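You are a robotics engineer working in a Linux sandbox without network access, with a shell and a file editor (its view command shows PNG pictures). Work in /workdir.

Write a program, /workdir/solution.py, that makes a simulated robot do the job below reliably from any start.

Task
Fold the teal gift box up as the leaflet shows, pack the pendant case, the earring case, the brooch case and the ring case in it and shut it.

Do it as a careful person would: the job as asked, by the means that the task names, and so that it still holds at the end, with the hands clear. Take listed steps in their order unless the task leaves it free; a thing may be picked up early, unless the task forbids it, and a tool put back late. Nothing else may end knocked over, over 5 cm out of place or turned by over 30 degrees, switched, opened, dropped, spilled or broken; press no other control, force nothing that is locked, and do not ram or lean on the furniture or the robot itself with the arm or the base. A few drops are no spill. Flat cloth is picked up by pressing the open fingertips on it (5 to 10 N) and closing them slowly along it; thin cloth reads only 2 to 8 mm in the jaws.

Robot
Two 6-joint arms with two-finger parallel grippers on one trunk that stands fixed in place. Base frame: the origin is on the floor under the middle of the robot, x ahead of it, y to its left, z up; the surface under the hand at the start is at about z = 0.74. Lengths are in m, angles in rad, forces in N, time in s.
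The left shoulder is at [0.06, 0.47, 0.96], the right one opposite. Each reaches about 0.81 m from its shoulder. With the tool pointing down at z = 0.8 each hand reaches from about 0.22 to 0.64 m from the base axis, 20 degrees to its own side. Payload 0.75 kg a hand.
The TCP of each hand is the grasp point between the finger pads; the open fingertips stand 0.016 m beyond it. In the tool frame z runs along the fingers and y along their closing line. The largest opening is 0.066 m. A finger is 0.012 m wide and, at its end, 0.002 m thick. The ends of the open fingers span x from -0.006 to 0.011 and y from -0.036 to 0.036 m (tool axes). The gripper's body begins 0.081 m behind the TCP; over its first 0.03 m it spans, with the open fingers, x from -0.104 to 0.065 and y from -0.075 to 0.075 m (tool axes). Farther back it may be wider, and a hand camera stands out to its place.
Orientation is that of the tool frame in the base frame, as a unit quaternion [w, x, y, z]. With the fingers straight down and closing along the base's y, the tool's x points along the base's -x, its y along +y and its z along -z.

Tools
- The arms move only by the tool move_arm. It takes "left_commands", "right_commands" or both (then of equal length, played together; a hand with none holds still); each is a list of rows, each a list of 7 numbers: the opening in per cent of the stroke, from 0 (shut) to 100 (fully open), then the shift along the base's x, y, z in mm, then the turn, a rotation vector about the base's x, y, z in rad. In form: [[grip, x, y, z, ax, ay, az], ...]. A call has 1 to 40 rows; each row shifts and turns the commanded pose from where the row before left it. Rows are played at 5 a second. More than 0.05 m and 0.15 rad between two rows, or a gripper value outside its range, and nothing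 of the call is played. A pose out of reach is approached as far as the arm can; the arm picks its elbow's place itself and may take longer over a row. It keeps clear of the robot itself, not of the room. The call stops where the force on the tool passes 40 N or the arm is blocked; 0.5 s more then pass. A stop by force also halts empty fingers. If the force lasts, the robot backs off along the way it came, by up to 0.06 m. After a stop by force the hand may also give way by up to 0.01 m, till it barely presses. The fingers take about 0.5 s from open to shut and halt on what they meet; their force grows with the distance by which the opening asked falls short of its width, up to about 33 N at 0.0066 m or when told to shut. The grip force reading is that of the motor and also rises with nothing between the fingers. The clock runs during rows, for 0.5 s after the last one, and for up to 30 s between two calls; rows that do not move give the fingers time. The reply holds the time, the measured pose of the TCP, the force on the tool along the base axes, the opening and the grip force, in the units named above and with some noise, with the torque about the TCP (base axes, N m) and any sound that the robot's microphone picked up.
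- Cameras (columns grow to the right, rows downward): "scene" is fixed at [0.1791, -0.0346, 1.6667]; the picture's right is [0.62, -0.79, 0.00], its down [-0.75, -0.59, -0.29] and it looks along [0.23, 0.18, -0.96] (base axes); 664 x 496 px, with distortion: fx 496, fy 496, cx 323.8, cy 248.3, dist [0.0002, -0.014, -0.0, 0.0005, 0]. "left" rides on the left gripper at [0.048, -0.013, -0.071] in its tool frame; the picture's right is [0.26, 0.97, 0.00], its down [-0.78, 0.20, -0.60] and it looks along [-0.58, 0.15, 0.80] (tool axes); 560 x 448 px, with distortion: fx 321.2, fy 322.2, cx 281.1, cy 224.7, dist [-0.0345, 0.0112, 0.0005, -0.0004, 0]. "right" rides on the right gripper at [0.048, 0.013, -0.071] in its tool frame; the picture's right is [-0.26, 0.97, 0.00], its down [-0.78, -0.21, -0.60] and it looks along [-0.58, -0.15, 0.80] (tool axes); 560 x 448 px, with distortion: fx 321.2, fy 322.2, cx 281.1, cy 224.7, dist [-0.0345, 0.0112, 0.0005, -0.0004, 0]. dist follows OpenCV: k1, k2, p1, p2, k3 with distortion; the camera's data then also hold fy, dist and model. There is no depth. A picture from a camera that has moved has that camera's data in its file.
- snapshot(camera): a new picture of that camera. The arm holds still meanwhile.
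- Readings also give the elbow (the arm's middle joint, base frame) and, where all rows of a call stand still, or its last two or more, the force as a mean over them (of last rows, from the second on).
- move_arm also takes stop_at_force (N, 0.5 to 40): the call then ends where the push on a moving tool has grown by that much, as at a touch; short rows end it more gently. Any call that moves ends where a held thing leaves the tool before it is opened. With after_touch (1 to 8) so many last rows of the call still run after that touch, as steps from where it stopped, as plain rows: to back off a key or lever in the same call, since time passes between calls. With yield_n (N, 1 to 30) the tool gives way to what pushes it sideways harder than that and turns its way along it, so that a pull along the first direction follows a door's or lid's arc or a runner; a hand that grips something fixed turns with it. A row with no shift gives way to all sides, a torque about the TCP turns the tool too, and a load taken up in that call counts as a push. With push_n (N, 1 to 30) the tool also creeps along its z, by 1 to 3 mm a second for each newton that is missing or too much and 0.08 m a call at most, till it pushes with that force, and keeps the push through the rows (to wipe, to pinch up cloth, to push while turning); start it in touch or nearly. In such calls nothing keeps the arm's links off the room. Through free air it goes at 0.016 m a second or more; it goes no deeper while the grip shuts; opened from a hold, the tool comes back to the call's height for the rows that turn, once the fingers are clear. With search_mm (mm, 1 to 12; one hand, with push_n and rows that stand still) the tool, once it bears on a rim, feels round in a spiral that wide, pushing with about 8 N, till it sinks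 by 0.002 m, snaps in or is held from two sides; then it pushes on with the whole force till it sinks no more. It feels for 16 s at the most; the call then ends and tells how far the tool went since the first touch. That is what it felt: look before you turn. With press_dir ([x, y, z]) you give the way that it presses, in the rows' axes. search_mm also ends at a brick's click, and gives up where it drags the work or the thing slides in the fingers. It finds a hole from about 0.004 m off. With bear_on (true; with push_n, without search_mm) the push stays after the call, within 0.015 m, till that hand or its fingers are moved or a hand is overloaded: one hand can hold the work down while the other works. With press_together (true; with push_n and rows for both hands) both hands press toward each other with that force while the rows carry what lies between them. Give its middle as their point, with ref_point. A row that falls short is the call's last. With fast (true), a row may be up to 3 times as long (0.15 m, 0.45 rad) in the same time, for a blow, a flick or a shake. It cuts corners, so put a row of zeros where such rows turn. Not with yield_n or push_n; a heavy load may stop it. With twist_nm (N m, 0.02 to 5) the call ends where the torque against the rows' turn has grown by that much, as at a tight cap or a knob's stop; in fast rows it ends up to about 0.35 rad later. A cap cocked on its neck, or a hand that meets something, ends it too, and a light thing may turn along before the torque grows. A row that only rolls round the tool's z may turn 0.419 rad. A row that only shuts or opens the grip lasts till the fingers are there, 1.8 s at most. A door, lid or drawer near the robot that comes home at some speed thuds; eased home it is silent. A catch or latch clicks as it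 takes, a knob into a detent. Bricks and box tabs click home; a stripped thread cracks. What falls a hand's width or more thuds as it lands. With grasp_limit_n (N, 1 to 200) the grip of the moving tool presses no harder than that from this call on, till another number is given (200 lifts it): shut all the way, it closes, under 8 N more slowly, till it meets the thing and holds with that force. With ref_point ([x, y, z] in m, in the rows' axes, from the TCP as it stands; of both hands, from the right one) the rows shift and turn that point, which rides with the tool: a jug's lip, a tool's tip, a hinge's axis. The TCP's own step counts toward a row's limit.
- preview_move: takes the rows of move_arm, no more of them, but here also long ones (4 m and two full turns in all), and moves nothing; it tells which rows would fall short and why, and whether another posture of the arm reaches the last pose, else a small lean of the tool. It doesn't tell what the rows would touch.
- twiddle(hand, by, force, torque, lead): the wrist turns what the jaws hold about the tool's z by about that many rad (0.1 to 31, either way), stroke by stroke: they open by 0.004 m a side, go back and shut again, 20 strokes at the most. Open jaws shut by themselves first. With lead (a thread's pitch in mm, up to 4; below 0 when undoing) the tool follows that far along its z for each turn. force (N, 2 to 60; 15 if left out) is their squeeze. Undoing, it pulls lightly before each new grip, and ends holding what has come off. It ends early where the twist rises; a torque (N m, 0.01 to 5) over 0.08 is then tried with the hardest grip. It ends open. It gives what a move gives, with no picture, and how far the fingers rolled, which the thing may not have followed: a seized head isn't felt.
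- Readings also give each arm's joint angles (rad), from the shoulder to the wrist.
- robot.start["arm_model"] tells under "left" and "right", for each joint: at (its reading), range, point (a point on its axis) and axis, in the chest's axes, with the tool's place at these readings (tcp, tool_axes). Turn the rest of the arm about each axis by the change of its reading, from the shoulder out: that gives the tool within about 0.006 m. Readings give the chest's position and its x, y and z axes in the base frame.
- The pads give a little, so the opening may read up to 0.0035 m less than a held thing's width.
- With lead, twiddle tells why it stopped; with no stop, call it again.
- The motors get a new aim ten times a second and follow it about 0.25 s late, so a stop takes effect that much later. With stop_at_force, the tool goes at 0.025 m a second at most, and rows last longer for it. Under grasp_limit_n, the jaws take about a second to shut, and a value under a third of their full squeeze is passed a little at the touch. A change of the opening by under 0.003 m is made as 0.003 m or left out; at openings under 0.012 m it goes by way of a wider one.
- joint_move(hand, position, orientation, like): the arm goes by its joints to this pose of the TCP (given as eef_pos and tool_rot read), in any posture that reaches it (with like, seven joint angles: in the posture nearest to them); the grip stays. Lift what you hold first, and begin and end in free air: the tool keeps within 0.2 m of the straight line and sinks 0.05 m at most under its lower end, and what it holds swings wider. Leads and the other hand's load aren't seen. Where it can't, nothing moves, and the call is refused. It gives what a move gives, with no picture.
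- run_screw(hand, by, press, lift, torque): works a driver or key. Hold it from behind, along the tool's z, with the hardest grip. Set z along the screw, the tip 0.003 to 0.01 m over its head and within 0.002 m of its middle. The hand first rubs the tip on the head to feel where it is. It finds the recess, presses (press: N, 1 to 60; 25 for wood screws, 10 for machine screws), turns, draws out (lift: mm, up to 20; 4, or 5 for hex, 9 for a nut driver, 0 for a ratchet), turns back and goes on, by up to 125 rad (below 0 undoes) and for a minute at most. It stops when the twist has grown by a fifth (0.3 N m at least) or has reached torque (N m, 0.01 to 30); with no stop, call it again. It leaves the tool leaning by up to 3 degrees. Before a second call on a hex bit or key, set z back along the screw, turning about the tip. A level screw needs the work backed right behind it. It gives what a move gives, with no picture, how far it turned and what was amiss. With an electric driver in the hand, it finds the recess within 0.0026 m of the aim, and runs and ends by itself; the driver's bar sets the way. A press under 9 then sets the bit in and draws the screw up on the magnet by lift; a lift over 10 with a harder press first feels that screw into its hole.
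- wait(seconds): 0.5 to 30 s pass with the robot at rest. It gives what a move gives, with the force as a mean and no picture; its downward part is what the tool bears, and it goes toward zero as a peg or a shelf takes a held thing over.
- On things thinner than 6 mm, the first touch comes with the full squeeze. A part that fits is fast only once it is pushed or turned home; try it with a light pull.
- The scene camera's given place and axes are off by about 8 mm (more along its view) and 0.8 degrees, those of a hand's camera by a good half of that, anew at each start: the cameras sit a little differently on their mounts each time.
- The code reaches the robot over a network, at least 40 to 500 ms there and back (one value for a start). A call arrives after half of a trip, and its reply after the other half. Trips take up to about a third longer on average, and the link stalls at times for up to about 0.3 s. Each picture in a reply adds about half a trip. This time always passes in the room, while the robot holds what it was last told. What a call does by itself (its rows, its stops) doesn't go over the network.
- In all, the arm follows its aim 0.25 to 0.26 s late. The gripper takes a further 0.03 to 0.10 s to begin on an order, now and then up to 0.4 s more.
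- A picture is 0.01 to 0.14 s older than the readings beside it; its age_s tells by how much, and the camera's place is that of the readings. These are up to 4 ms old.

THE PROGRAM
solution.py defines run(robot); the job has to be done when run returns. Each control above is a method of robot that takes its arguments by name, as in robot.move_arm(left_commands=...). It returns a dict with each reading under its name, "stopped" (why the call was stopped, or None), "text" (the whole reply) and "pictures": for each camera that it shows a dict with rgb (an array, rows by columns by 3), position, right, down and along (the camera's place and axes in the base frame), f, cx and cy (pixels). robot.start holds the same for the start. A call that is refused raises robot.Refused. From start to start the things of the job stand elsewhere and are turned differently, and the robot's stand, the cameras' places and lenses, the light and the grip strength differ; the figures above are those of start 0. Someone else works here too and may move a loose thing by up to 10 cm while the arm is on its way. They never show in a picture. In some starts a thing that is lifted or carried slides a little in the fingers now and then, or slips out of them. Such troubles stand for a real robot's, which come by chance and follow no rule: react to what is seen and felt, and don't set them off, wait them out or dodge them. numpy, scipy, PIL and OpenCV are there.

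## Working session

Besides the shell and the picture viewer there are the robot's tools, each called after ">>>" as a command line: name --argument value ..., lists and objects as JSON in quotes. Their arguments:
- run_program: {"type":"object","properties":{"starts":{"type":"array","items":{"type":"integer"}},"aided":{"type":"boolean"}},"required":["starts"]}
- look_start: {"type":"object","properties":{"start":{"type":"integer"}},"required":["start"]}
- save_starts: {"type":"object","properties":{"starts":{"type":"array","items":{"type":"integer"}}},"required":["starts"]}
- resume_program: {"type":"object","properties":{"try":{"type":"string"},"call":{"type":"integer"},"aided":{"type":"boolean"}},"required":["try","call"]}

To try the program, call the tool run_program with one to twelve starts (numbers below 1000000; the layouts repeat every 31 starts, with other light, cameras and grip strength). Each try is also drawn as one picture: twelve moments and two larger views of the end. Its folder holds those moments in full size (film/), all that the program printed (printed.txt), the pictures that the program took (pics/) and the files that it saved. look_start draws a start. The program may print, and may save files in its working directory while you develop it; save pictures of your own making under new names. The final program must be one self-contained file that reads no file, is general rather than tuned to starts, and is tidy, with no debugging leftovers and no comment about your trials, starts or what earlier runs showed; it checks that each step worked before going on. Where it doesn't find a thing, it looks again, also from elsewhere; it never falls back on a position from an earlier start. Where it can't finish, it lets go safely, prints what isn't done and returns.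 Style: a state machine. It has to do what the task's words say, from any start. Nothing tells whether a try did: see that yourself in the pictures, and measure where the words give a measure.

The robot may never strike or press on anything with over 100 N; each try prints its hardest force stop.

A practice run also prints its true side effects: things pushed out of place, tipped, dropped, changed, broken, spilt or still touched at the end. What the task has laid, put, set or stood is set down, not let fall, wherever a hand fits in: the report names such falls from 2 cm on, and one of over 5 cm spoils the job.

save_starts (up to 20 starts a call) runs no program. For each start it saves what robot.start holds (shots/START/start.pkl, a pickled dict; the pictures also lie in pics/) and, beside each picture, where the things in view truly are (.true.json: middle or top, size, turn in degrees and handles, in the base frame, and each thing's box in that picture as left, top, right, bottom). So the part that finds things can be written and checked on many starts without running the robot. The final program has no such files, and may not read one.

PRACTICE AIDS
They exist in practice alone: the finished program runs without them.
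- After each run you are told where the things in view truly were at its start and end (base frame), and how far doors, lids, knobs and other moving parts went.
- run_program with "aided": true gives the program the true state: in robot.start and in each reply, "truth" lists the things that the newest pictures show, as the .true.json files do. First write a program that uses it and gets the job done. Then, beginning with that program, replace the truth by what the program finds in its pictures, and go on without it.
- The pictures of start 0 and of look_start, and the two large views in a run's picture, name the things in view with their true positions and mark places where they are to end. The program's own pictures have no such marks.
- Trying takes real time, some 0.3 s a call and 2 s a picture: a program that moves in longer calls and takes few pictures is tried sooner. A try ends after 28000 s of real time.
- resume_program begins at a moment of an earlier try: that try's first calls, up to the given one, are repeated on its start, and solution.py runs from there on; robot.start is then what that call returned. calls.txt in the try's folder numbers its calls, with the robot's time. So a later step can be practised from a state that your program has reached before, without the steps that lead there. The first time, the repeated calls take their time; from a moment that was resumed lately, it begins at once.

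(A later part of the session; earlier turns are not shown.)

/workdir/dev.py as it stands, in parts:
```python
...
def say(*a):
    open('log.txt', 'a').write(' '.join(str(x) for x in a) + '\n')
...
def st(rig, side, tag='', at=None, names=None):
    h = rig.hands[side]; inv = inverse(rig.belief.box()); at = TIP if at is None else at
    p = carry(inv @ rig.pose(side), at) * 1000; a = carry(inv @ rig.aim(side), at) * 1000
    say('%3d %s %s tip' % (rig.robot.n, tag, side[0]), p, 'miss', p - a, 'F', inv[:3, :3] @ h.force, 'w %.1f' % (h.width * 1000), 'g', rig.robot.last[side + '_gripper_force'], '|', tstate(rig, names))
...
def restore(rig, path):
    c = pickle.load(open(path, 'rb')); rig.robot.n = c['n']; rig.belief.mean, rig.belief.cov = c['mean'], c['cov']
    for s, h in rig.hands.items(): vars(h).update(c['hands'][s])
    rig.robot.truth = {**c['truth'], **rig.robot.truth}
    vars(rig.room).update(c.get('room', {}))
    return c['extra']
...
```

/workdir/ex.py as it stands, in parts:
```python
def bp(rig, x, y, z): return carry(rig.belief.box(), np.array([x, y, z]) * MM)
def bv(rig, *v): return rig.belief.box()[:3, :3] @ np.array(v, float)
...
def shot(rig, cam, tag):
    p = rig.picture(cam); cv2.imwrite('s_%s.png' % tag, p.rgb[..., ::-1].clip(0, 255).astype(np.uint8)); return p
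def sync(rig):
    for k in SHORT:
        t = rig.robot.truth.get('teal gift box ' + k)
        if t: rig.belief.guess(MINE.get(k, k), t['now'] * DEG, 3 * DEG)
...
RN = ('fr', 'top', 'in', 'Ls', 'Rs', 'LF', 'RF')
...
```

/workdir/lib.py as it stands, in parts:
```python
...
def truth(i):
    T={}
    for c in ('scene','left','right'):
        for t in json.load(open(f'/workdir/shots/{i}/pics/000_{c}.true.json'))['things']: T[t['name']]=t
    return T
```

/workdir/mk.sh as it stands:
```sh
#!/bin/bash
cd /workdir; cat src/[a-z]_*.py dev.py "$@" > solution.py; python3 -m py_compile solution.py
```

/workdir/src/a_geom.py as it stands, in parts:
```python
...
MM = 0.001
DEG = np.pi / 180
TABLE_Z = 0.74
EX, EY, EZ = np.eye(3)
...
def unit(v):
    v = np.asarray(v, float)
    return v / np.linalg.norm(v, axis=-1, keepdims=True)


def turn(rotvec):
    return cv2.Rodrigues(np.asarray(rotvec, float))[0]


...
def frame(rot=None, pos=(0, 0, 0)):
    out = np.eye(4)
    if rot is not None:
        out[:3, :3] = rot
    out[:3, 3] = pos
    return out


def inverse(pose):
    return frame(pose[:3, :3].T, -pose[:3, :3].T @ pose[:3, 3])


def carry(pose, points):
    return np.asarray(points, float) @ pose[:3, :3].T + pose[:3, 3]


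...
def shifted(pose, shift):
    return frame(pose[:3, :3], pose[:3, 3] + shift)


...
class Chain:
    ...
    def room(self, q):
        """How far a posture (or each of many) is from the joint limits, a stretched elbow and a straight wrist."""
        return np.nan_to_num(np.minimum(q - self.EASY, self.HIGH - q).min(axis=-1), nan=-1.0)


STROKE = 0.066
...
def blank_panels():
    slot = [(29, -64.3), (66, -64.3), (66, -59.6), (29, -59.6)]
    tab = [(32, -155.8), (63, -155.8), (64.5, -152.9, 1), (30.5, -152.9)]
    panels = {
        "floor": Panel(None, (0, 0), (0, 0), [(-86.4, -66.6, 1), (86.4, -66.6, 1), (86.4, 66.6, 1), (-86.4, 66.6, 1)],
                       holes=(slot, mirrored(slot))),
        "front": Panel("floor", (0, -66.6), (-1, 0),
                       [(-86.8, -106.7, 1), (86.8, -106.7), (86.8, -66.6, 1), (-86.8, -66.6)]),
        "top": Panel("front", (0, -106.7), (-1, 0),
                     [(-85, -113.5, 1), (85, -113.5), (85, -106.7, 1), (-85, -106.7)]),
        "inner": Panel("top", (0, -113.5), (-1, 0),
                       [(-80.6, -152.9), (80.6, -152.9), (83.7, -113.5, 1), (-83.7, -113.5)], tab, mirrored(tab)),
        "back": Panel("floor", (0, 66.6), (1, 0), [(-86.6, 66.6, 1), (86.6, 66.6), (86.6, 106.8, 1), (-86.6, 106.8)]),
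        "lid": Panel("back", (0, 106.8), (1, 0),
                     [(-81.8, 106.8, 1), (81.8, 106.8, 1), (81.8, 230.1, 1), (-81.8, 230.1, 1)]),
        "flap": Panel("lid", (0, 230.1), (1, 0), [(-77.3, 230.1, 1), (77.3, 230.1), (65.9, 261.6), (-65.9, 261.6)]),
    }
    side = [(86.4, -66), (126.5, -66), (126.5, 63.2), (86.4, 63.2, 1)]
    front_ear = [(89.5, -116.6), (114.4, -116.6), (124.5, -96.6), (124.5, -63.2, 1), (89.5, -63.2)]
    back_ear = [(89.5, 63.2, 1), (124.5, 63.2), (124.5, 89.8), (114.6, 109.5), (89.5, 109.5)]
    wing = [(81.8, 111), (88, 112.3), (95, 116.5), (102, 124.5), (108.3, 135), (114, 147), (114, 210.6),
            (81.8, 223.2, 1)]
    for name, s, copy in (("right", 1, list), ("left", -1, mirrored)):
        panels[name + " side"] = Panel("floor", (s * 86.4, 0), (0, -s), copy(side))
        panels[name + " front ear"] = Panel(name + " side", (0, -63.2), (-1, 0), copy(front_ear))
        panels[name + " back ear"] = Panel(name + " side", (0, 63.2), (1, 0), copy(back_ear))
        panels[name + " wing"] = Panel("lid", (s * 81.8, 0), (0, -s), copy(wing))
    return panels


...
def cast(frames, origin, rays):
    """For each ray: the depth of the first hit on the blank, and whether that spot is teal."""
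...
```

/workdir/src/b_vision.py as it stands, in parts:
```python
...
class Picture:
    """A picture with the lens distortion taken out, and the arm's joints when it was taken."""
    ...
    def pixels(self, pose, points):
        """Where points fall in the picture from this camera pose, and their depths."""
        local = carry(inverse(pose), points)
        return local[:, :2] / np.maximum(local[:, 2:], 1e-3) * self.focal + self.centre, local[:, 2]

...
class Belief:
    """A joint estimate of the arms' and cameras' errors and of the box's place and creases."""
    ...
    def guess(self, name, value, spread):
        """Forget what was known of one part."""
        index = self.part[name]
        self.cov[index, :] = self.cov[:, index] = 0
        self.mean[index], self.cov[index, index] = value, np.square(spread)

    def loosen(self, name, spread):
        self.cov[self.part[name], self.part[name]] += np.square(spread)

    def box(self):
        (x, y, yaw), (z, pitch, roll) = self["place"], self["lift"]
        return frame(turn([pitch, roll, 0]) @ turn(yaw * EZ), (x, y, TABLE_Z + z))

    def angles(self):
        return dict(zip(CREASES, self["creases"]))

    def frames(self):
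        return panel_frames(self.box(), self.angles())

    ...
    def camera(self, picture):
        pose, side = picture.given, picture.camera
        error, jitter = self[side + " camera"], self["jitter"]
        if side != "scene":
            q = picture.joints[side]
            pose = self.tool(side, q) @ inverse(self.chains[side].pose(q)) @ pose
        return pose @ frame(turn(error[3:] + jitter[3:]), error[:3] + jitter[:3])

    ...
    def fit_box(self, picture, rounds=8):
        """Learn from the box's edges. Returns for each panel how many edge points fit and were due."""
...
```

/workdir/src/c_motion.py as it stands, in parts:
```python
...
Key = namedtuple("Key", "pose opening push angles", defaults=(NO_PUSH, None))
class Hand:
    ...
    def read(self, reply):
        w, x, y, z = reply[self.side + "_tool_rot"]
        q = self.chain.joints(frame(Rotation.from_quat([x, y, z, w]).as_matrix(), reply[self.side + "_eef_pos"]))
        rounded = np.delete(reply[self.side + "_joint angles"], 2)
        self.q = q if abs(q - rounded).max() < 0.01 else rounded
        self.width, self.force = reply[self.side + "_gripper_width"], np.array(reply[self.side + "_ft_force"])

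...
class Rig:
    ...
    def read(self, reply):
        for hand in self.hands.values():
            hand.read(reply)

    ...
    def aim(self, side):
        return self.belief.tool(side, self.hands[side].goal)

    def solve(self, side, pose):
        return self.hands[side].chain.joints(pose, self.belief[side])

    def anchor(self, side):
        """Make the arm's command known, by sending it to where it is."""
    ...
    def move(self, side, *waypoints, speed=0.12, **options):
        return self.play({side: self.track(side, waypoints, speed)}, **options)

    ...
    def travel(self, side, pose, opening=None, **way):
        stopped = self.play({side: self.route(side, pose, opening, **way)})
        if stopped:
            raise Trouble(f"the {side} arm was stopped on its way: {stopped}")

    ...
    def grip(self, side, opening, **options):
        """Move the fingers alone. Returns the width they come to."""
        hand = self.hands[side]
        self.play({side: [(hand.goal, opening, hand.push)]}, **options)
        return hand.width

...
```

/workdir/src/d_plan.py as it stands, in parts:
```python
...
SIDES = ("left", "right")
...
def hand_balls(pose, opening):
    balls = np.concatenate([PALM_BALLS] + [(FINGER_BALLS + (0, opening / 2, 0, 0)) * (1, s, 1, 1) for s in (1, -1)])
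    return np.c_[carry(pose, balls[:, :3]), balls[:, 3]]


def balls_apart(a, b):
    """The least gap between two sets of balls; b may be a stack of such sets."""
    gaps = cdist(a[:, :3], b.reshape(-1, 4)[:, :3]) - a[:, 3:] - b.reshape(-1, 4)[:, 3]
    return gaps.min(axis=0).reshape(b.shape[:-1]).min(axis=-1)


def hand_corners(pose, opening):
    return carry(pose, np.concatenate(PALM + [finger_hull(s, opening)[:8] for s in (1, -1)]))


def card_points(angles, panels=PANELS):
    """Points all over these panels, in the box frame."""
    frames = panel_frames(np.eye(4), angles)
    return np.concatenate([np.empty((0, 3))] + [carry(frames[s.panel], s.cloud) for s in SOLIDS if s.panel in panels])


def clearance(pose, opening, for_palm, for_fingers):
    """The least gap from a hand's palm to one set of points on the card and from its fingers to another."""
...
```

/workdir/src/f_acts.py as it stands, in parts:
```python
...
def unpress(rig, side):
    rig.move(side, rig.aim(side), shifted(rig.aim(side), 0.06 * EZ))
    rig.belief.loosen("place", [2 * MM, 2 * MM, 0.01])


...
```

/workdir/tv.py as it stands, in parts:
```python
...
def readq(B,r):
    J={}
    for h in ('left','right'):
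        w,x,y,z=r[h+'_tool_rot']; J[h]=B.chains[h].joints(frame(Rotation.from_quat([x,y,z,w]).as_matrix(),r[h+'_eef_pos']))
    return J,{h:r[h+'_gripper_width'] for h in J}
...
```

>>> resume_program --try "031_start14" --call 221 --aided true

```text
start 14: the program ran to its end; ended at 559 s after 18 calls; force stops 0; side effects: none; picture: runs/035_start14/film.png
truly, at the start (base frame, m): teal gift box middle [0.374, 0.113, 0.741], turned -55.0 degrees; pendant case middle [0.412, -0.235, 0.752], turned 6.0 degrees; teal gift box inside top [0.376, 0.114, 0.743], turned -55.0 degrees; earring case middle [0.494, -0.232, 0.752], turned -4.0 degrees; brooch case middle [0.409, -0.155, 0.752], turned -1.0 degrees; ring case middle [0.491, -0.152, 0.752], turned 10.0 degrees; order tray middle [0.451, -0.193, 0.744], turned 2.0 degrees; polishing cloth middle [0.458, -0.447, 0.756], its own corners [[0.374, -0.413, 0.741], [0.354, -0.495, 0.742], [0.524, -0.445, 0.741], [0.495, -0.322, 0.741]], 32% lying open; teal gift box front wall middle [0.303, 0.063, 0.741], turned to -0.0 degrees (shut 90.0, open 0.0); teal gift box wall top middle [0.284, 0.05, 0.741], turned to -0.0 degrees (shut 90.0, open 0.0); teal gift box inner wall middle [0.265, 0.037, 0.741], turned to 0.0 degrees (shut 90.0, open 0.0); teal gift box left front ear middle [0.241, 0.15, 0.741], turned to -0.0 degrees (shut 90.0, open 0.0); teal gift box left side middle [0.313, 0.2, 0.741], turned to 0.0 degrees (shut 90.0, open 0.0); teal gift box right front ear middle [0.363, -0.025, 0.741], turned to -0.0 degrees (shut 90.0, open 0.0); teal gift box right side middle [0.435, 0.026, 0.741], turned to 0.0 degrees (shut 90.0, open 0.0); teal gift box back wall middle [0.445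, 0.163, 0.741], turned to -0.0 degrees (shut 90.0, open 0.0)
truly, at the end (base frame, m): teal gift box middle [0.406, 0.069, 0.741], turned -31.0 degrees; pendant case middle [0.412, -0.235, 0.752], turned 6.0 degrees; teal gift box inside top [0.407, 0.07, 0.743], turned -31.0 degrees; earring case middle [0.494, -0.232, 0.752], turned -4.0 degrees; brooch case middle [0.409, -0.155, 0.752], turned -1.0 degrees; ring case middle [0.491, -0.152, 0.752], turned 10.0 degrees; teal gift box inner wall middle [0.369, 0.007, 0.786], turned to 69.4 degrees (shut 90.0, open 0.0); teal gift box left front ear middle [0.317, 0.045, 0.765], turned to 82.1 degrees (shut 90.0, open 0.0); teal gift box wall top middle [0.36, -0.009, 0.777], turned to 39.2 degrees (shut 90.0, open 0.0); teal gift box front wall middle [0.366, 0.001, 0.758], turned to 52.7 degrees (shut 90.0, open 0.0); teal gift box right front ear middle [0.429, -0.023, 0.766], turned to 80.1 degrees (shut 90.0, open 0.0); teal gift box left side middle [0.33, 0.115, 0.761], turned to 82.2 degrees (shut 90.0, open 0.0); teal gift box right side middle [0.484, 0.022, 0.761], turned to 77.6 degrees (shut 90.0, open 0.0); teal gift box left back ear middle [0.383, 0.161, 0.764], turned to 80.8 degrees (shut 90.0, open 0.0); teal gift box right back ear middle [0.5, 0.091, 0.766], turned to 81.0 degrees (shut 90.0, open 0.0); teal gift box back wall middle [0.451, 0.143, 0.742], turned to 0.0 degrees (shut 90.0, open 0.0)
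truly, parts that move: teal gift box front wall turns from 90 (shut) to 0 (open) degrees: -0 at the start, -0 to 90.7 on the way, 52.7 at the end; teal gift box wall top turns from 90 (shut) to 0 (open) degrees: -0 at the start, -0 to 71.6 on the way, 39.2 at the end; teal gift box inner wall turns from 90 (shut) to 0 (open) degrees: 0 at the start, 0 to 121.7 on the way, 69.4 at the end; teal gift box left front ear turns from 90 (shut) to 0 (open) degrees: -0 at the start, -0 to 82.1 on the way, 82.1 at the end; teal gift box left side turns from 90 (shut) to 0 (open) degrees: 0 at the start, 0 to 88 on the way, 82.2 at the end; teal gift box right front ear turns from 90 (shut) to 0 (open) degrees: -0 at the start, -0 to 90 on the way, 80.1 at the end; teal gift box right side turns from 90 (shut) to 0 (open) degrees: 0 at the start, 0 to 88 on the way, 77.6 at the end; teal gift box back wall turns from 90 (shut) to 0 (open) degrees: -0 at the start, -0.2 to 0.2 on the way, 0 at the end
```

```bash
cd /workdir; ./L 220 | tail -16
```

```text
/workdir/runs/035_start14/
plan 0.1368071179667701 [ 40. 180. 180.] [-75.  -62.5  46.5] 0.006840355898338504
229 over l tip [-72.2 -61.3  58.1] miss [-1.   1.2  0.4] F [-0.2  1.3 -3.5] w 0.0 g 25.2 | box 402 63 742 y-27 t0 Ls 87 Rs 87 LF 82? RF 90 fr 91 top 59 in 120
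230 press 0 l tip [-71.5 -63.5  51.5] miss [-0.4 -1.   1.8] F [-3.2  2.9  2.1] w 0.0 g 25.6 | box 402 63 742 y-27 t0 Ls 87 Rs 87 LF 82? RF 90 fr 91 top 59 in 120
231 press 8 l tip [-72.1 -63.8  48.6] miss [-0.9 -1.3 -0.3] F [-3.2  5.2  6.9] w 0.0 g 25.5 | box 402 63 742 y-27 t0 Ls 87 Rs 87 LF 82? RF 90 fr 91 top 59 in 120
232 press 14 l tip [-71.8 -64.   48.3] miss [-0.7 -1.5 -0. ] F [-3.6  5.2 11.6] w 0.0 g 25.4 | box 402 63 742 y-27 t0 Ls 87 Rs 87 LF 82? RF 90 fr 91 top 60 in 120
233 press 20 l tip [-71.7 -64.2  48.1] miss [-0.6 -1.7  0.4] F [-3.7  3.  17.3] w 0.0 g 26.1 | box 402 63 742 y-27 t1 Ls 87 Rs 87 LF 82? RF 90 fr 91 top 60 in 119
234 press 26 l tip [-71.4 -64.3  48.1] miss [-0.2 -1.8  1. ] F [-0.9  2.7 22.4] w 0.0 g 25.1 | box 402 62 742 y-27 t0 Ls 88 Rs 88 LF 82? RF 90 fr 91 top 61 in 119
235 press 32 l tip [-71.4 -64.2  48. ] miss [-0.2 -1.7  1.5] F [-0.   4.2 24.6] w 0.0 g 25.5 | box 402 62 742 y-27 t0 Ls 88 Rs 88 LF 82? RF 90 fr 91 top 61 in 118
236 open l tip [-71.4 -64.1  47.6] miss [-0.3 -1.6  1.1] F [ 2.1  2.7 20.5] w 0.0 g 24.8 | box 402 62 742 y-27 t0 Ls 88 Rs 88 LF 82? RF 90 fr 90 top 66 in 94
237 up l tip [-71.8 -63.8  47.1] miss [-0.7 -1.3  0.6] F [ 1.2  2.3 20.9] w 0.0 g 25.5 | box 402 60 742 y-28 t0 Ls 88 Rs 88 LF 82? RF 90 fr 90 top 72 in 70
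238 off l tip [-82.2 -63.4  62.6] miss [ 1.8 -0.9  0.7] F [ 3.4 -2.3 -3.2] w 0.0 g 24.7 | box 406 69 741 y-31 t0 Ls 82 Rs 78 LF 82? RF 80 fr 53 top 39 in 69
239 end l tip [-82.2 -63.4  62.6] miss [ 1.8 -0.9  0.7] F [ 3.4 -2.3 -3.2] w 0.0 g 24.7 | box 406 69 741 y-31 t0 Ls 82 Rs 78 LF 82? RF 80 fr 53 top 39 in 69
```

```bash
cd /workdir; python3 - <<'E'
import cv2,numpy as np
a=cv2.imread('runs/030_start14/o170.png'); b=cv2.imread('runs/030_start14/o203.png')
g=lambda im:(255*(im/255.)**0.7).astype(np.uint8)
cv2.imwrite('v/m.png',cv2.resize(np.hstack([g(a),g(b)]),None,fx=1.4,fy=1.4,interpolation=cv2.INTER_CUBIC))
E
```

```text
(no output)
```

View /workdir/v/m.png

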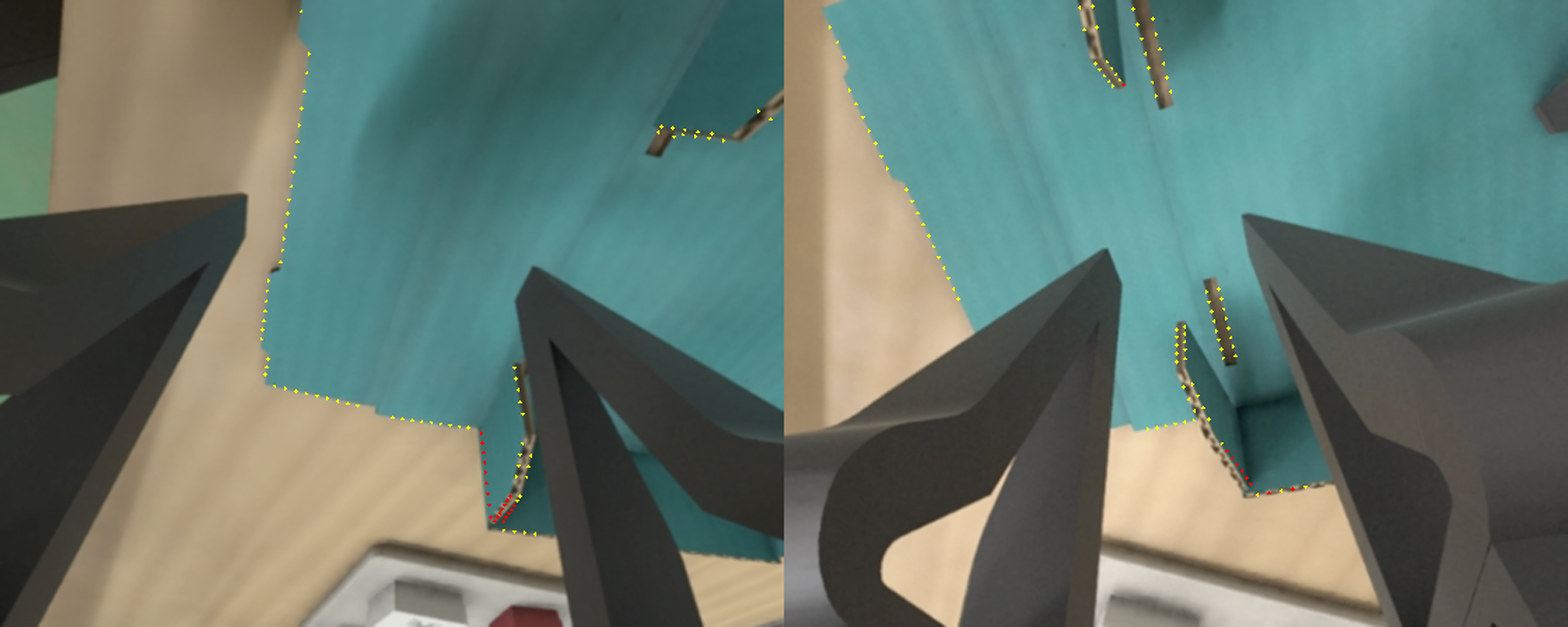

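```bash
cd /workdir; ls runs/032_start14/pics | head; cat > t14.py <<'E'
exec(open('tv.py').read())
c=pickle.load(open('runs/031_start14/ck_rolled.pkl','rb'))
B=Belief(); B.mean,B.cov=c['mean'],c['cov']
C=pickle.load(open('runs/032_start14/calls.pkl','rb')); r=[x for x in C if x[0]==230][0][3]
f=sorted(glob.glob('runs/032_start14/pics/*right.png'))[-1]; print(f)
d=json.load(open(f[:-3]+'json')); d['rgb']=cv2.imread(f)[...,::-1]
J,W=readq(B,r); p=Picture('right',d,J,W)
for k,v in {'front':90.3,'top':61,'inner':119,'left side':87.4,'right side':87.4,'left front ear':90,'right front ear':90}.items(): B.guess(k,v*DEG,0.003)
B.loosen('place',[3*MM,3*MM,0.02]); print(B.fit_box(p)); print(B['place'])
pose=B.camera(p); F=B.frames(); print('cam in box',carry(inverse(B.box()),pose[:3,3])*1000)
S=5; x0,y0=170,0
im=(255*(p.rgb[y0:y0+150,x0:x0+150,::-1]/255.)**0.5).astype(np.uint8); im=cv2.resize(im,None,fx=S,fy=S,interpolation=cv2.INTER_CUBIC); raw=im.copy()
def line(fr,a,b,col):
    u=(p.pixels(pose,carry(fr,np.array([a,b])*MM))[0]-(x0,y0)+0.5)*S-0.5; cv2.line(im,tuple(u[0].astype(int)),tuple(u[1].astype(int)),col,1)
for s in (1,-1):
    line(F['floor'],(29*s,-59.6,3),(66*s,-59.6,3),(0,0,255)); line(F['floor'],(29*s,-59.6,3),(29*s,-50,3),(0,0,255))
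    line(F['inner'],(32*s,-155.3,0),(63*s,-155.3,0),(0,255,255))
line(F['inner'],(-60,-113.5,0),(60,-113.5,0),(255,0,255)); line(F['front'],(-60,-106.7,0),(60,-106.7,0),(255,0,255))
cv2.imwrite('v/m.png',np.hstack([raw,im]))
E
python3 t14.py
```

```text
278_right.json
278_right.png
runs/032_start14/pics/278_right.png
{'floor': (0, 0), 'front': (26, 26), 'top': (0, 0), 'inner': (0, 0), 'back': (0, 0), 'lid': (0, 0), 'flap': (0, 0), 'right side': (0, 0), 'right front ear': (0, 0), 'right back ear': (0, 0), 'right wing': (0, 0), 'left side': (0, 0), 'left front ear': (0, 0), 'left back ear': (0, 0), 'left wing': (0, 0)}
[ 0.4   0.06 -0.48]
cam in box [-48.79 -52.96  91.41]
```

View /workdir/v/m.png

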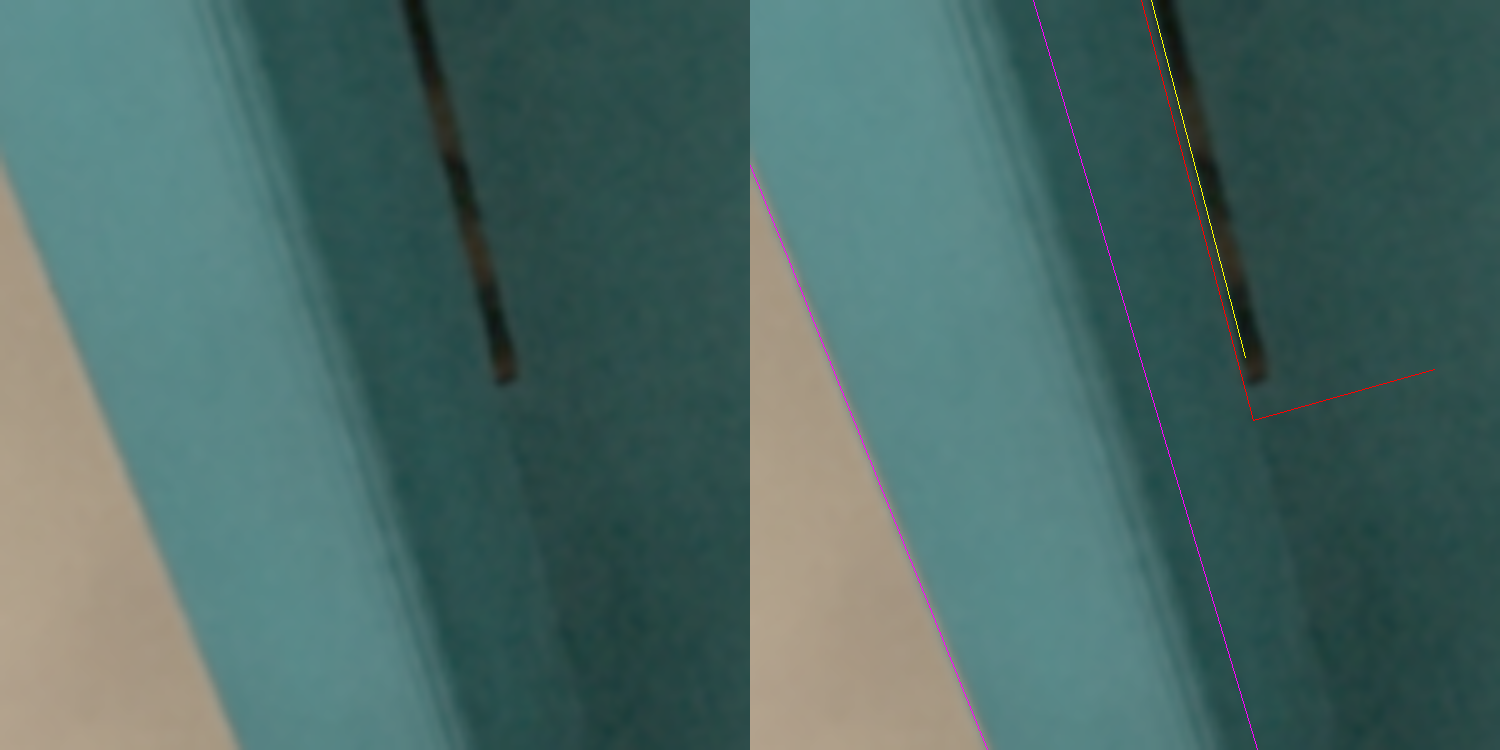

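```bash
cd /workdir; cat > t14.py <<'E'
exec(open('tv.py').read())
c=pickle.load(open('runs/030_start14/ck_rolled.pkl','rb'))
B=Belief(); B.mean,B.cov=c['mean'],c['cov']
C=pickle.load(open('runs/030_start14/calls.pkl','rb')); r=[x for x in C if x[0]==202][0][3]
f=sorted(glob.glob('runs/030_start14/pics/*right.png'))[-1]; print(f)
d=json.load(open(f[:-3]+'json')); d['rgb']=cv2.imread(f)[...,::-1]
J,W=readq(B,r); p=Picture('right',d,J,W)
B.loosen('place',[3*MM,3*MM,0.02]); print(B.fit_box(p)); print(B['place'])
pose=B.camera(p); F=B.frames(); print('cam in box',carry(inverse(B.box()),pose[:3,3])*1000)
def rect(fr,x0,x1,y0,y1,S=10):
    X,Y=np.meshgrid(np.arange(x0,x1,1/S),np.arange(y0,y1,1/S)); u=p.pixels(pose,carry(fr,np.c_[X.ravel(),Y.ravel(),np.full(X.size,3)]*MM))[0].astype(np.float32)
    im=cv2.remap(p.rgb[...,::-1].copy(),u[:,0].reshape(X.shape),u[:,1].reshape(X.shape),cv2.INTER_CUBIC).clip(0,255).astype(np.uint8)
    for y in range(int(np.ceil(y0/5)*5),y1,5): cv2.line(im,(0,(y-y0)*S),(25,(y-y0)*S),(0,0,255)); cv2.putText(im,str(y),(28,(y-y0)*S+4),0,0.4,(0,0,255))
    for x in range(int(np.ceil(x0/10)*10),x1,10): cv2.line(im,((x-x0)*S,0),((x-x0)*S,12),(0,0,255)); cv2.putText(im,str(x),((x-x0)*S,24),0,0.4,(0,0,255))
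    return im
cv2.imwrite('v/m.png',np.vstack([rect(F['floor'],-70,70,-76,-50),rect(F['inner'],-70,70,-160,-142)]))
E
python3 t14.py
```

```text
runs/030_start14/pics/246_right.png
{'floor': (29, 29), 'front': (6, 6), 'top': (0, 0), 'inner': (21, 21), 'back': (0, 0), 'lid': (0, 0), 'flap': (0, 0), 'right side': (3, 5), 'right front ear': (18, 24), 'right back ear': (0, 0), 'right wing': (0, 0), 'left side': (0, 0), 'left front ear': (14, 14), 'left back ear': (0, 0), 'left wing': (0, 0)}
[ 0.41  0.09 -1.01]
cam in box [-20.06 -50.62 159.19]
```

View /workdir/v/m.png

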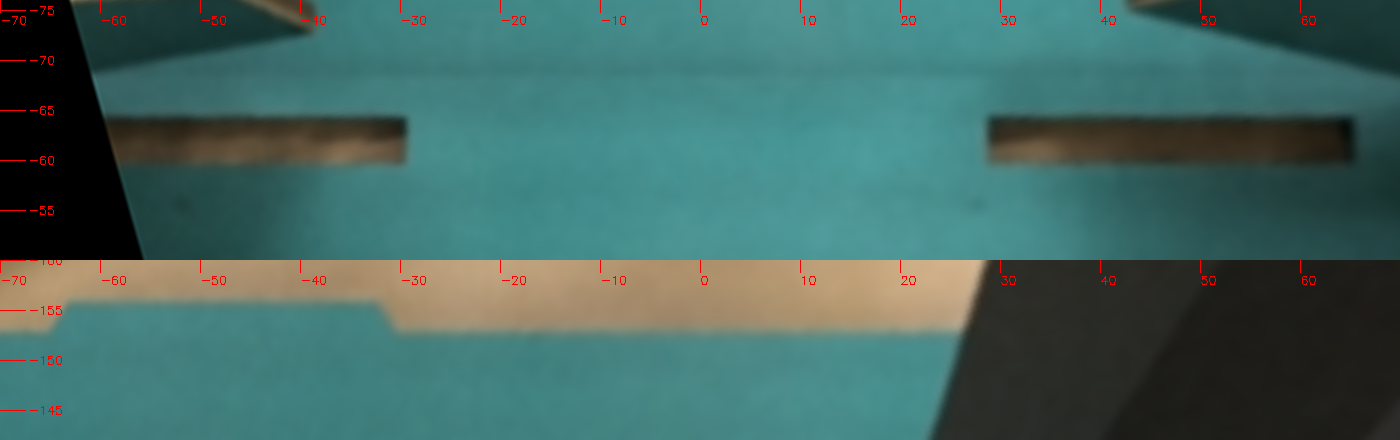

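```bash
cd /workdir; cat > e11.py <<'E'
def test(rig):
    restore(rig, '/workdir/runs/031_start14/ck_rolled.pkl'); rig.robot.n = 221; s = 'right'; B = rig.belief
    if os.getcwd() == '/tmp/dry':
        c = [c for c in pickle.load(open('/workdir/runs/031_start14/calls.pkl', 'rb')) if c[0] == 221][0][3]; rig.read(c)
        for h in SIDES: rig.hands[h].goal = rig.hands[h].q
    else: rig.read(rig.robot.start)
    for h in SIDES: rig.hands[h].opening = 0.0; rig.anchor(h)
    sync(rig); unpress(rig, 'left')
    for k, v in {'front': 90, 'top': 58, 'inner': 122}.items(): B.guess(k, v * DEG, 0.01)
    tgt = bp(rig, -45, -59, 3); card = carry(B.box(), card_points(B.angles())); mine = hand_balls(rig.aim(s), 0.01); best = None
    for el, az, d, sp, sight in product((25, 35, 45, 55), range(70, 170, 15), (0.07, 0.085, 0.1, 0.12), range(0, 360, 20), ([-0.72, 0.15, 0.68], [-0.9, 0.15, 0.4], [-0.6, 0.55, 0.6], [-0.7, -0.35, 0.6])):
        w = -bv(rig, np.cos(el * DEG) * np.cos(az * DEG), np.cos(el * DEG) * np.sin(az * DEG), np.sin(el * DEG)); u = unit(sight)
        ax = np.cross(u, w); rot = turn(w * sp * DEG) @ turn(unit(ax) * np.arccos(u @ w)); pose = frame(rot, tgt - rot @ (np.array([0.048, -0.013, -0.071]) + d * u))
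        sc = -d - el / 1000
        if (best is None or sc > best[0]) and rig.hands['left'].chain.room(rig.solve('left', pose)) > 0.1 and hand_corners(pose, STROKE)[:, 2].min() > TABLE_Z + 0.012 and balls_apart(mine, hand_balls(pose, STROKE)) > 0.004 and clearance(pose, STROKE, card, card) > 0.005:
            lens = tgt - d * w; hit = cast(B.frames(), lens, w[None])[0][0]
            if hit > d - 0.008: best = (sc, el, az, d, pose)
    say('plan', best[:4]); pose = best[4]
    rig.travel('left', pose, STROKE, approach=0.04 * pose[:3, 2], height=0.13)
    def S(t): shot(rig, 'left', t); st(rig, s, t, names=RN)
    S('a'); P0 = rig.aim(s)
    rig.move(s, Key(shifted(P0, -3 * MM * EZ), 0.0, -25 * EZ), speed=0.02, grasp_limit_n=14); S('b')
    rig.move(s, Key(rig.pose(s), 0.0)); rig.grip(s, 0.013, grasp_limit_n=200); S('c')
    rig.grip(s, 0.018); S('d'); rig.grip(s, 0.026); S('e'); rig.grip(s, 0.0); S('f')
E
./mk.sh ex.py e11.py;  python3 dry.py 14 100000 | grep -E "plan|Error|File|rows"
```

```text
  File "solution.py", line 1438, in run
  File "solution.py", line 1540, in test
    say('plan', best[:4]); pose = best[4]
TypeError: 'NoneType' object is not subscriptable
  File "solution.py", line 1438, in run
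  File "solution.py", line 1540, in test
    say('plan', best[:4]); pose = best[4]
TypeError: 'NoneType' object is not subscriptable
rows 3
```

```bash
cd /workdir; sed -i 's/(0.07, 0.085, 0.1, 0.12)/(0.1, 0.12, 0.14, 0.16, 0.19)/; s/def S(t): shot(rig, .left., t);/def S(t): shot(rig, "left", t); shot(rig, s, t + "r");/' e11.py; ./mk.sh ex.py e11.py;  python3 dry.py 14 100000 | grep -E "plan|Error|File|rows"
```

```text
plan (-0.225, 35, 85, 0.19)
rows 63
```

>>> resume_program --try "031_start14" --call 221 --aided true

```text
start 14: the program ran to its end; ended at 564 s after 22 calls; force stops 0; side effects: set box front is still touched; set box inner is still touched; set box back is still touched; picture: runs/036_start14/film.png
truly, at the start (base frame, m): teal gift box middle [0.374, 0.113, 0.741], turned -55.0 degrees; pendant case middle [0.412, -0.235, 0.752], turned 6.0 degrees; teal gift box inside top [0.376, 0.114, 0.743], turned -55.0 degrees; earring case middle [0.494, -0.232, 0.752], turned -4.0 degrees; brooch case middle [0.409, -0.155, 0.752], turned -1.0 degrees; ring case middle [0.491, -0.152, 0.752], turned 10.0 degrees; order tray middle [0.451, -0.193, 0.744], turned 2.0 degrees; polishing cloth middle [0.458, -0.447, 0.756], its own corners [[0.374, -0.413, 0.741], [0.354, -0.495, 0.742], [0.524, -0.445, 0.741], [0.495, -0.322, 0.741]], 32% lying open; teal gift box front wall middle [0.303, 0.063, 0.741], turned to -0.0 degrees (shut 90.0, open 0.0); teal gift box wall top middle [0.284, 0.05, 0.741], turned to -0.0 degrees (shut 90.0, open 0.0); teal gift box inner wall middle [0.265, 0.037, 0.741], turned to 0.0 degrees (shut 90.0, open 0.0); teal gift box left front ear middle [0.241, 0.15, 0.741], turned to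 -0.0 degrees (shut 90.0, open 0.0); teal gift box left side middle [0.313, 0.2, 0.741], turned to 0.0 degrees (shut 90.0, open 0.0); teal gift box right front ear middle [0.363, -0.025, 0.741], turned to -0.0 degrees (shut 90.0, open 0.0); teal gift box right side middle [0.435, 0.026, 0.741], turned to 0.0 degrees (shut 90.0, open 0.0); teal gift box back wall middle [0.445, 0.163, 0.741], turned to -0.0 degrees (shut 90.0, open 0.0)
truly, at the end (base frame, m): teal gift box middle [0.403, 0.063, 0.748], turned -27.0 degrees; pendant case middle [0.412, -0.235, 0.752], turned 6.0 degrees; teal gift box inside top [0.404, 0.065, 0.749], turned -27.0 degrees; earring case middle [0.494, -0.232, 0.752], turned -4.0 degrees; brooch case middle [0.409, -0.155, 0.752], turned -1.0 degrees; ring case middle [0.491, -0.152, 0.752], turned 10.0 degrees; teal gift box inner wall middle [0.375, 0.009, 0.77], turned to 121.8 degrees (shut 90.0, open 0.0); teal gift box front wall middle [0.373, 0.004, 0.767], turned to 90.7 degrees (shut 90.0, open 0.0); teal gift box wall top middle [0.374, 0.006, 0.788], turned to 57.4 degrees (shut 90.0, open 0.0); teal gift box left back ear middle [0.375, 0.152, 0.769], turned to 80.6 degrees (shut 90.0, open 0.0); teal gift box back wall middle [0.442, 0.14, 0.749], turned to -1.7 degrees (shut 90.0, open 0.0); teal gift box right front ear middle [0.43, -0.022, 0.769], turned to 89.9 degrees (shut 90.0, open 0.0); teal gift box left side middle [0.325, 0.102, 0.766], turned to 87.1 degrees (shut 90.0, open 0.0); teal gift box right back ear middle [0.491, 0.093, 0.771], turned to 80.9 degrees (shut 90.0, open 0.0); teal gift box right side middle [0.481, 0.023, 0.769], turned to 87.1 degrees (shut 90.0, open 0.0); teal gift box lid middle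 [0.479, 0.213, 0.748], turned to -0.5 degrees (shut 90.0, open 0.0)
truly, parts that move: teal gift box front wall turns from 90 (shut) to 0 (open) degrees: -0 at the start, -0 to 90.7 on the way, 90.7 at the end; teal gift box wall top turns from 90 (shut) to 0 (open) degrees: -0 at the start, -0 to 60.6 on the way, 57.4 at the end; teal gift box inner wall turns from 90 (shut) to 0 (open) degrees: 0 at the start, 0 to 122.5 on the way, 121.8 at the end; teal gift box left front ear turns from 90 (shut) to 0 (open) degrees: -0 at the start, -0 to -0 on the way, -0 at the end; teal gift box left side turns from 90 (shut) to 0 (open) degrees: 0 at the start, 0 to 87.4 on the way, 87.1 at the end; teal gift box right front ear turns from 90 (shut) to 0 (open) degrees: -0 at the start, -0 to 90 on the way, 89.9 at the end; teal gift box right side turns from 90 (shut) to 0 (open) degrees: 0 at the start, 0 to 87.4 on the way, 87.1 at the end; teal gift box back wall turns from 90 (shut) to 0 (open) degrees: -0 at the start, -1.7 to 0.2 on the way, -1.7 at the end
```

```bash
cd /workdir; ./L 220 | tail -8; python3 - <<'E'
import cv2,numpy as np,glob
d=sorted(glob.glob('runs/*/'))[-1]
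g=lambda im:(255*(im/255.)**0.5).astype(np.uint8)
r=np.hstack([cv2.resize(g(cv2.imread(d+'s_%sr.png'%t)[0:130,215:315]),None,fx=2.6,fy=2.6,interpolation=cv2.INTER_CUBIC) for t in 'abcdef'])
l=cv2.resize(g(cv2.imread(d+'s_a.png')),None,fx=1,fy=1); c=np.zeros((448,r.shape[1],3),np.uint8); c[:,:560]=l
cv2.imwrite('v/m.png',np.vstack([r,c]))
E
```

```text
/workdir/runs/036_start14/
plan (-0.225, 35, 85, 0.19)
227 a r tip [ -1.3 -65.8  12.7] miss [-0.2 -0.   2.2] F [-0.1 -1.3  0.4] w 8.1 g 32.6 | box 402 64 743 y-27 t0 Ls 87 Rs 87 LF 82? RF 90 fr 91 top 59 in 120
230 b r tip [ -1.  -65.3   9.8] miss [0.1 0.4 2.3] F [-1.  -4.8 23.6] w 8.4 g 14.9 | box 402 64 742 y-27 t0 Ls 87 Rs 87 LF 82? RF 90 fr 91 top 60 in 119
234 c r tip [ -0.5 -67.3  10. ] miss [ 0.5 -2.   0.2] F [-0.3 -4.2 -2.7] w 12.3 g 3.7 | box 401 61 742 y-27 t0 Ls 87 Rs 87 LF 82? RF 90 fr 90 top 53 in 120
237 d r tip [ -0.4 -66.4  11.5] miss [ 0.6 -1.1  1.7] F [1.2 1.4 0.6] w 18.5 g 2.5 | box 400 59 742 y-27 t0 Ls 87 Rs 87 LF 82? RF 90 fr 89 top 50 in 114
240 e r tip [ -0.7 -66.3  12.3] miss [ 0.3 -1.1  2.5] F [-0.4 -3.9 -0.5] w 27.2 g 5.2 | box 399 56 745 y-27 t3 Ls 87 Rs 87 LF 82? RF 89 fr 88 top 42 in 106
243 f r tip [  0.1 -65.9  12.9] miss [ 1.  -0.6  3.2] F [ 0.8  3.5 -1.4] w 8.1 g 32.8 | box 403 63 748 y-27 t2 Ls 87 Rs 87 LF 82? RF 90 fr 91 top 57 in 122
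```

View /workdir/v/m.png

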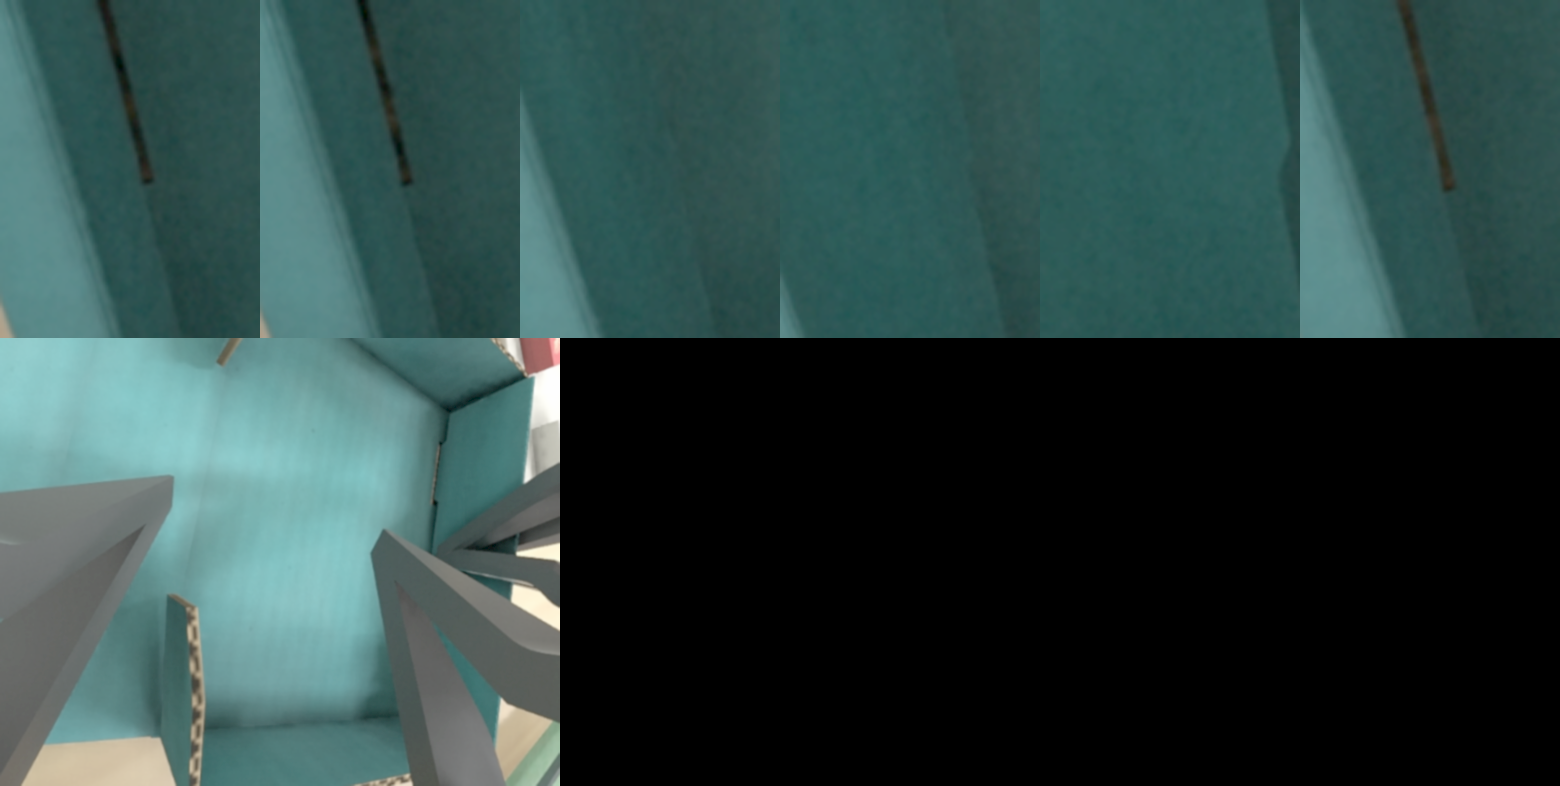

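```bash
cd /workdir; python3 - <<'E'
import cv2,numpy as np,glob
d=sorted(glob.glob('runs/*/'))[-1]
g=lambda im:(255*(im/255.)**0.7).astype(np.uint8)
r=np.hstack([cv2.resize(g(cv2.imread(d+'s_%s.png'%t)[85:190,420:462]),None,fx=6,fy=6,interpolation=cv2.INTER_CUBIC) for t in 'abcdef'])
cv2.imwrite('v/m.png',r)
E
```

```text
(no output)
```

View /workdir/v/m.png

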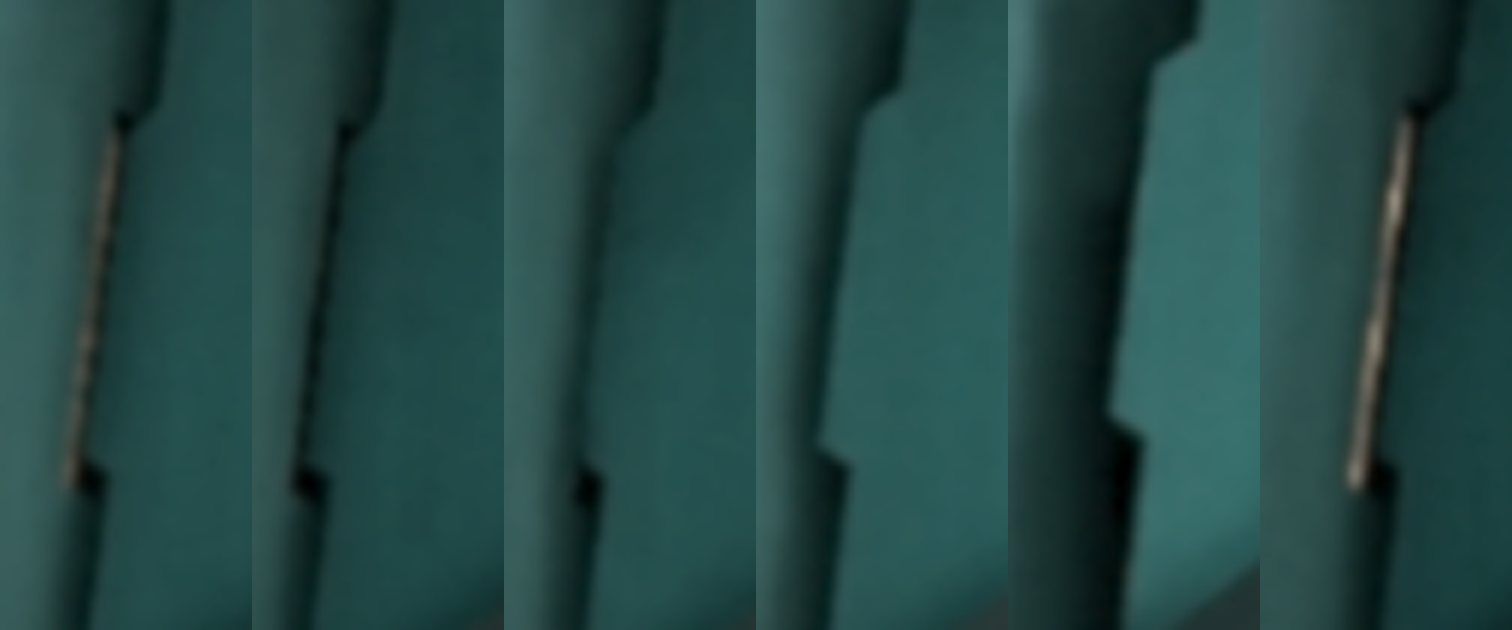

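```bash
cd /workdir; sed -i 's/slot = \[(29, -64.3), (66, -64.3), (66, -59.6), (29, -59.6)\]/slot = [(29, -62.2), (65.6, -62.2), (65.6, -57.5), (29, -57.5)]/' src/a_geom.py; cat > e11.py <<'E'
def test(rig):
    restore(rig, '/workdir/runs/031_start14/ck_rolled.pkl'); rig.robot.n = 235; s = 'right'; B = rig.belief
    rig.read(rig.robot.start)
    for h in SIDES: rig.hands[h].opening = 0.0
    rig.anchor(s); S = lambda t: st(rig, s, t, names=RN)
    for f in (9, 7, 5, 3, 1):
        rig.grip(s, 0.0, grasp_limit_n=f); rig.robot.wait(seconds=1); S('limit %d' % f); say([rig.robot.truth['teal gift box ' + k]['now'] for k in ('front wall', 'wall top', 'inner wall')], rig.robot.last['left_ft_force'])
    shot(rig, s, 'a')
    rig.grip(s, 0.0115); S('11.5'); shot(rig, s, 'b')
    for f in (7, 12, 20, 200):
        rig.grip(s, 0.0, grasp_limit_n=f); S('limit %d' % f)
    shot(rig, s, 'c')
E
./mk.sh ex.py e11.py
```

```text
(no output)
```

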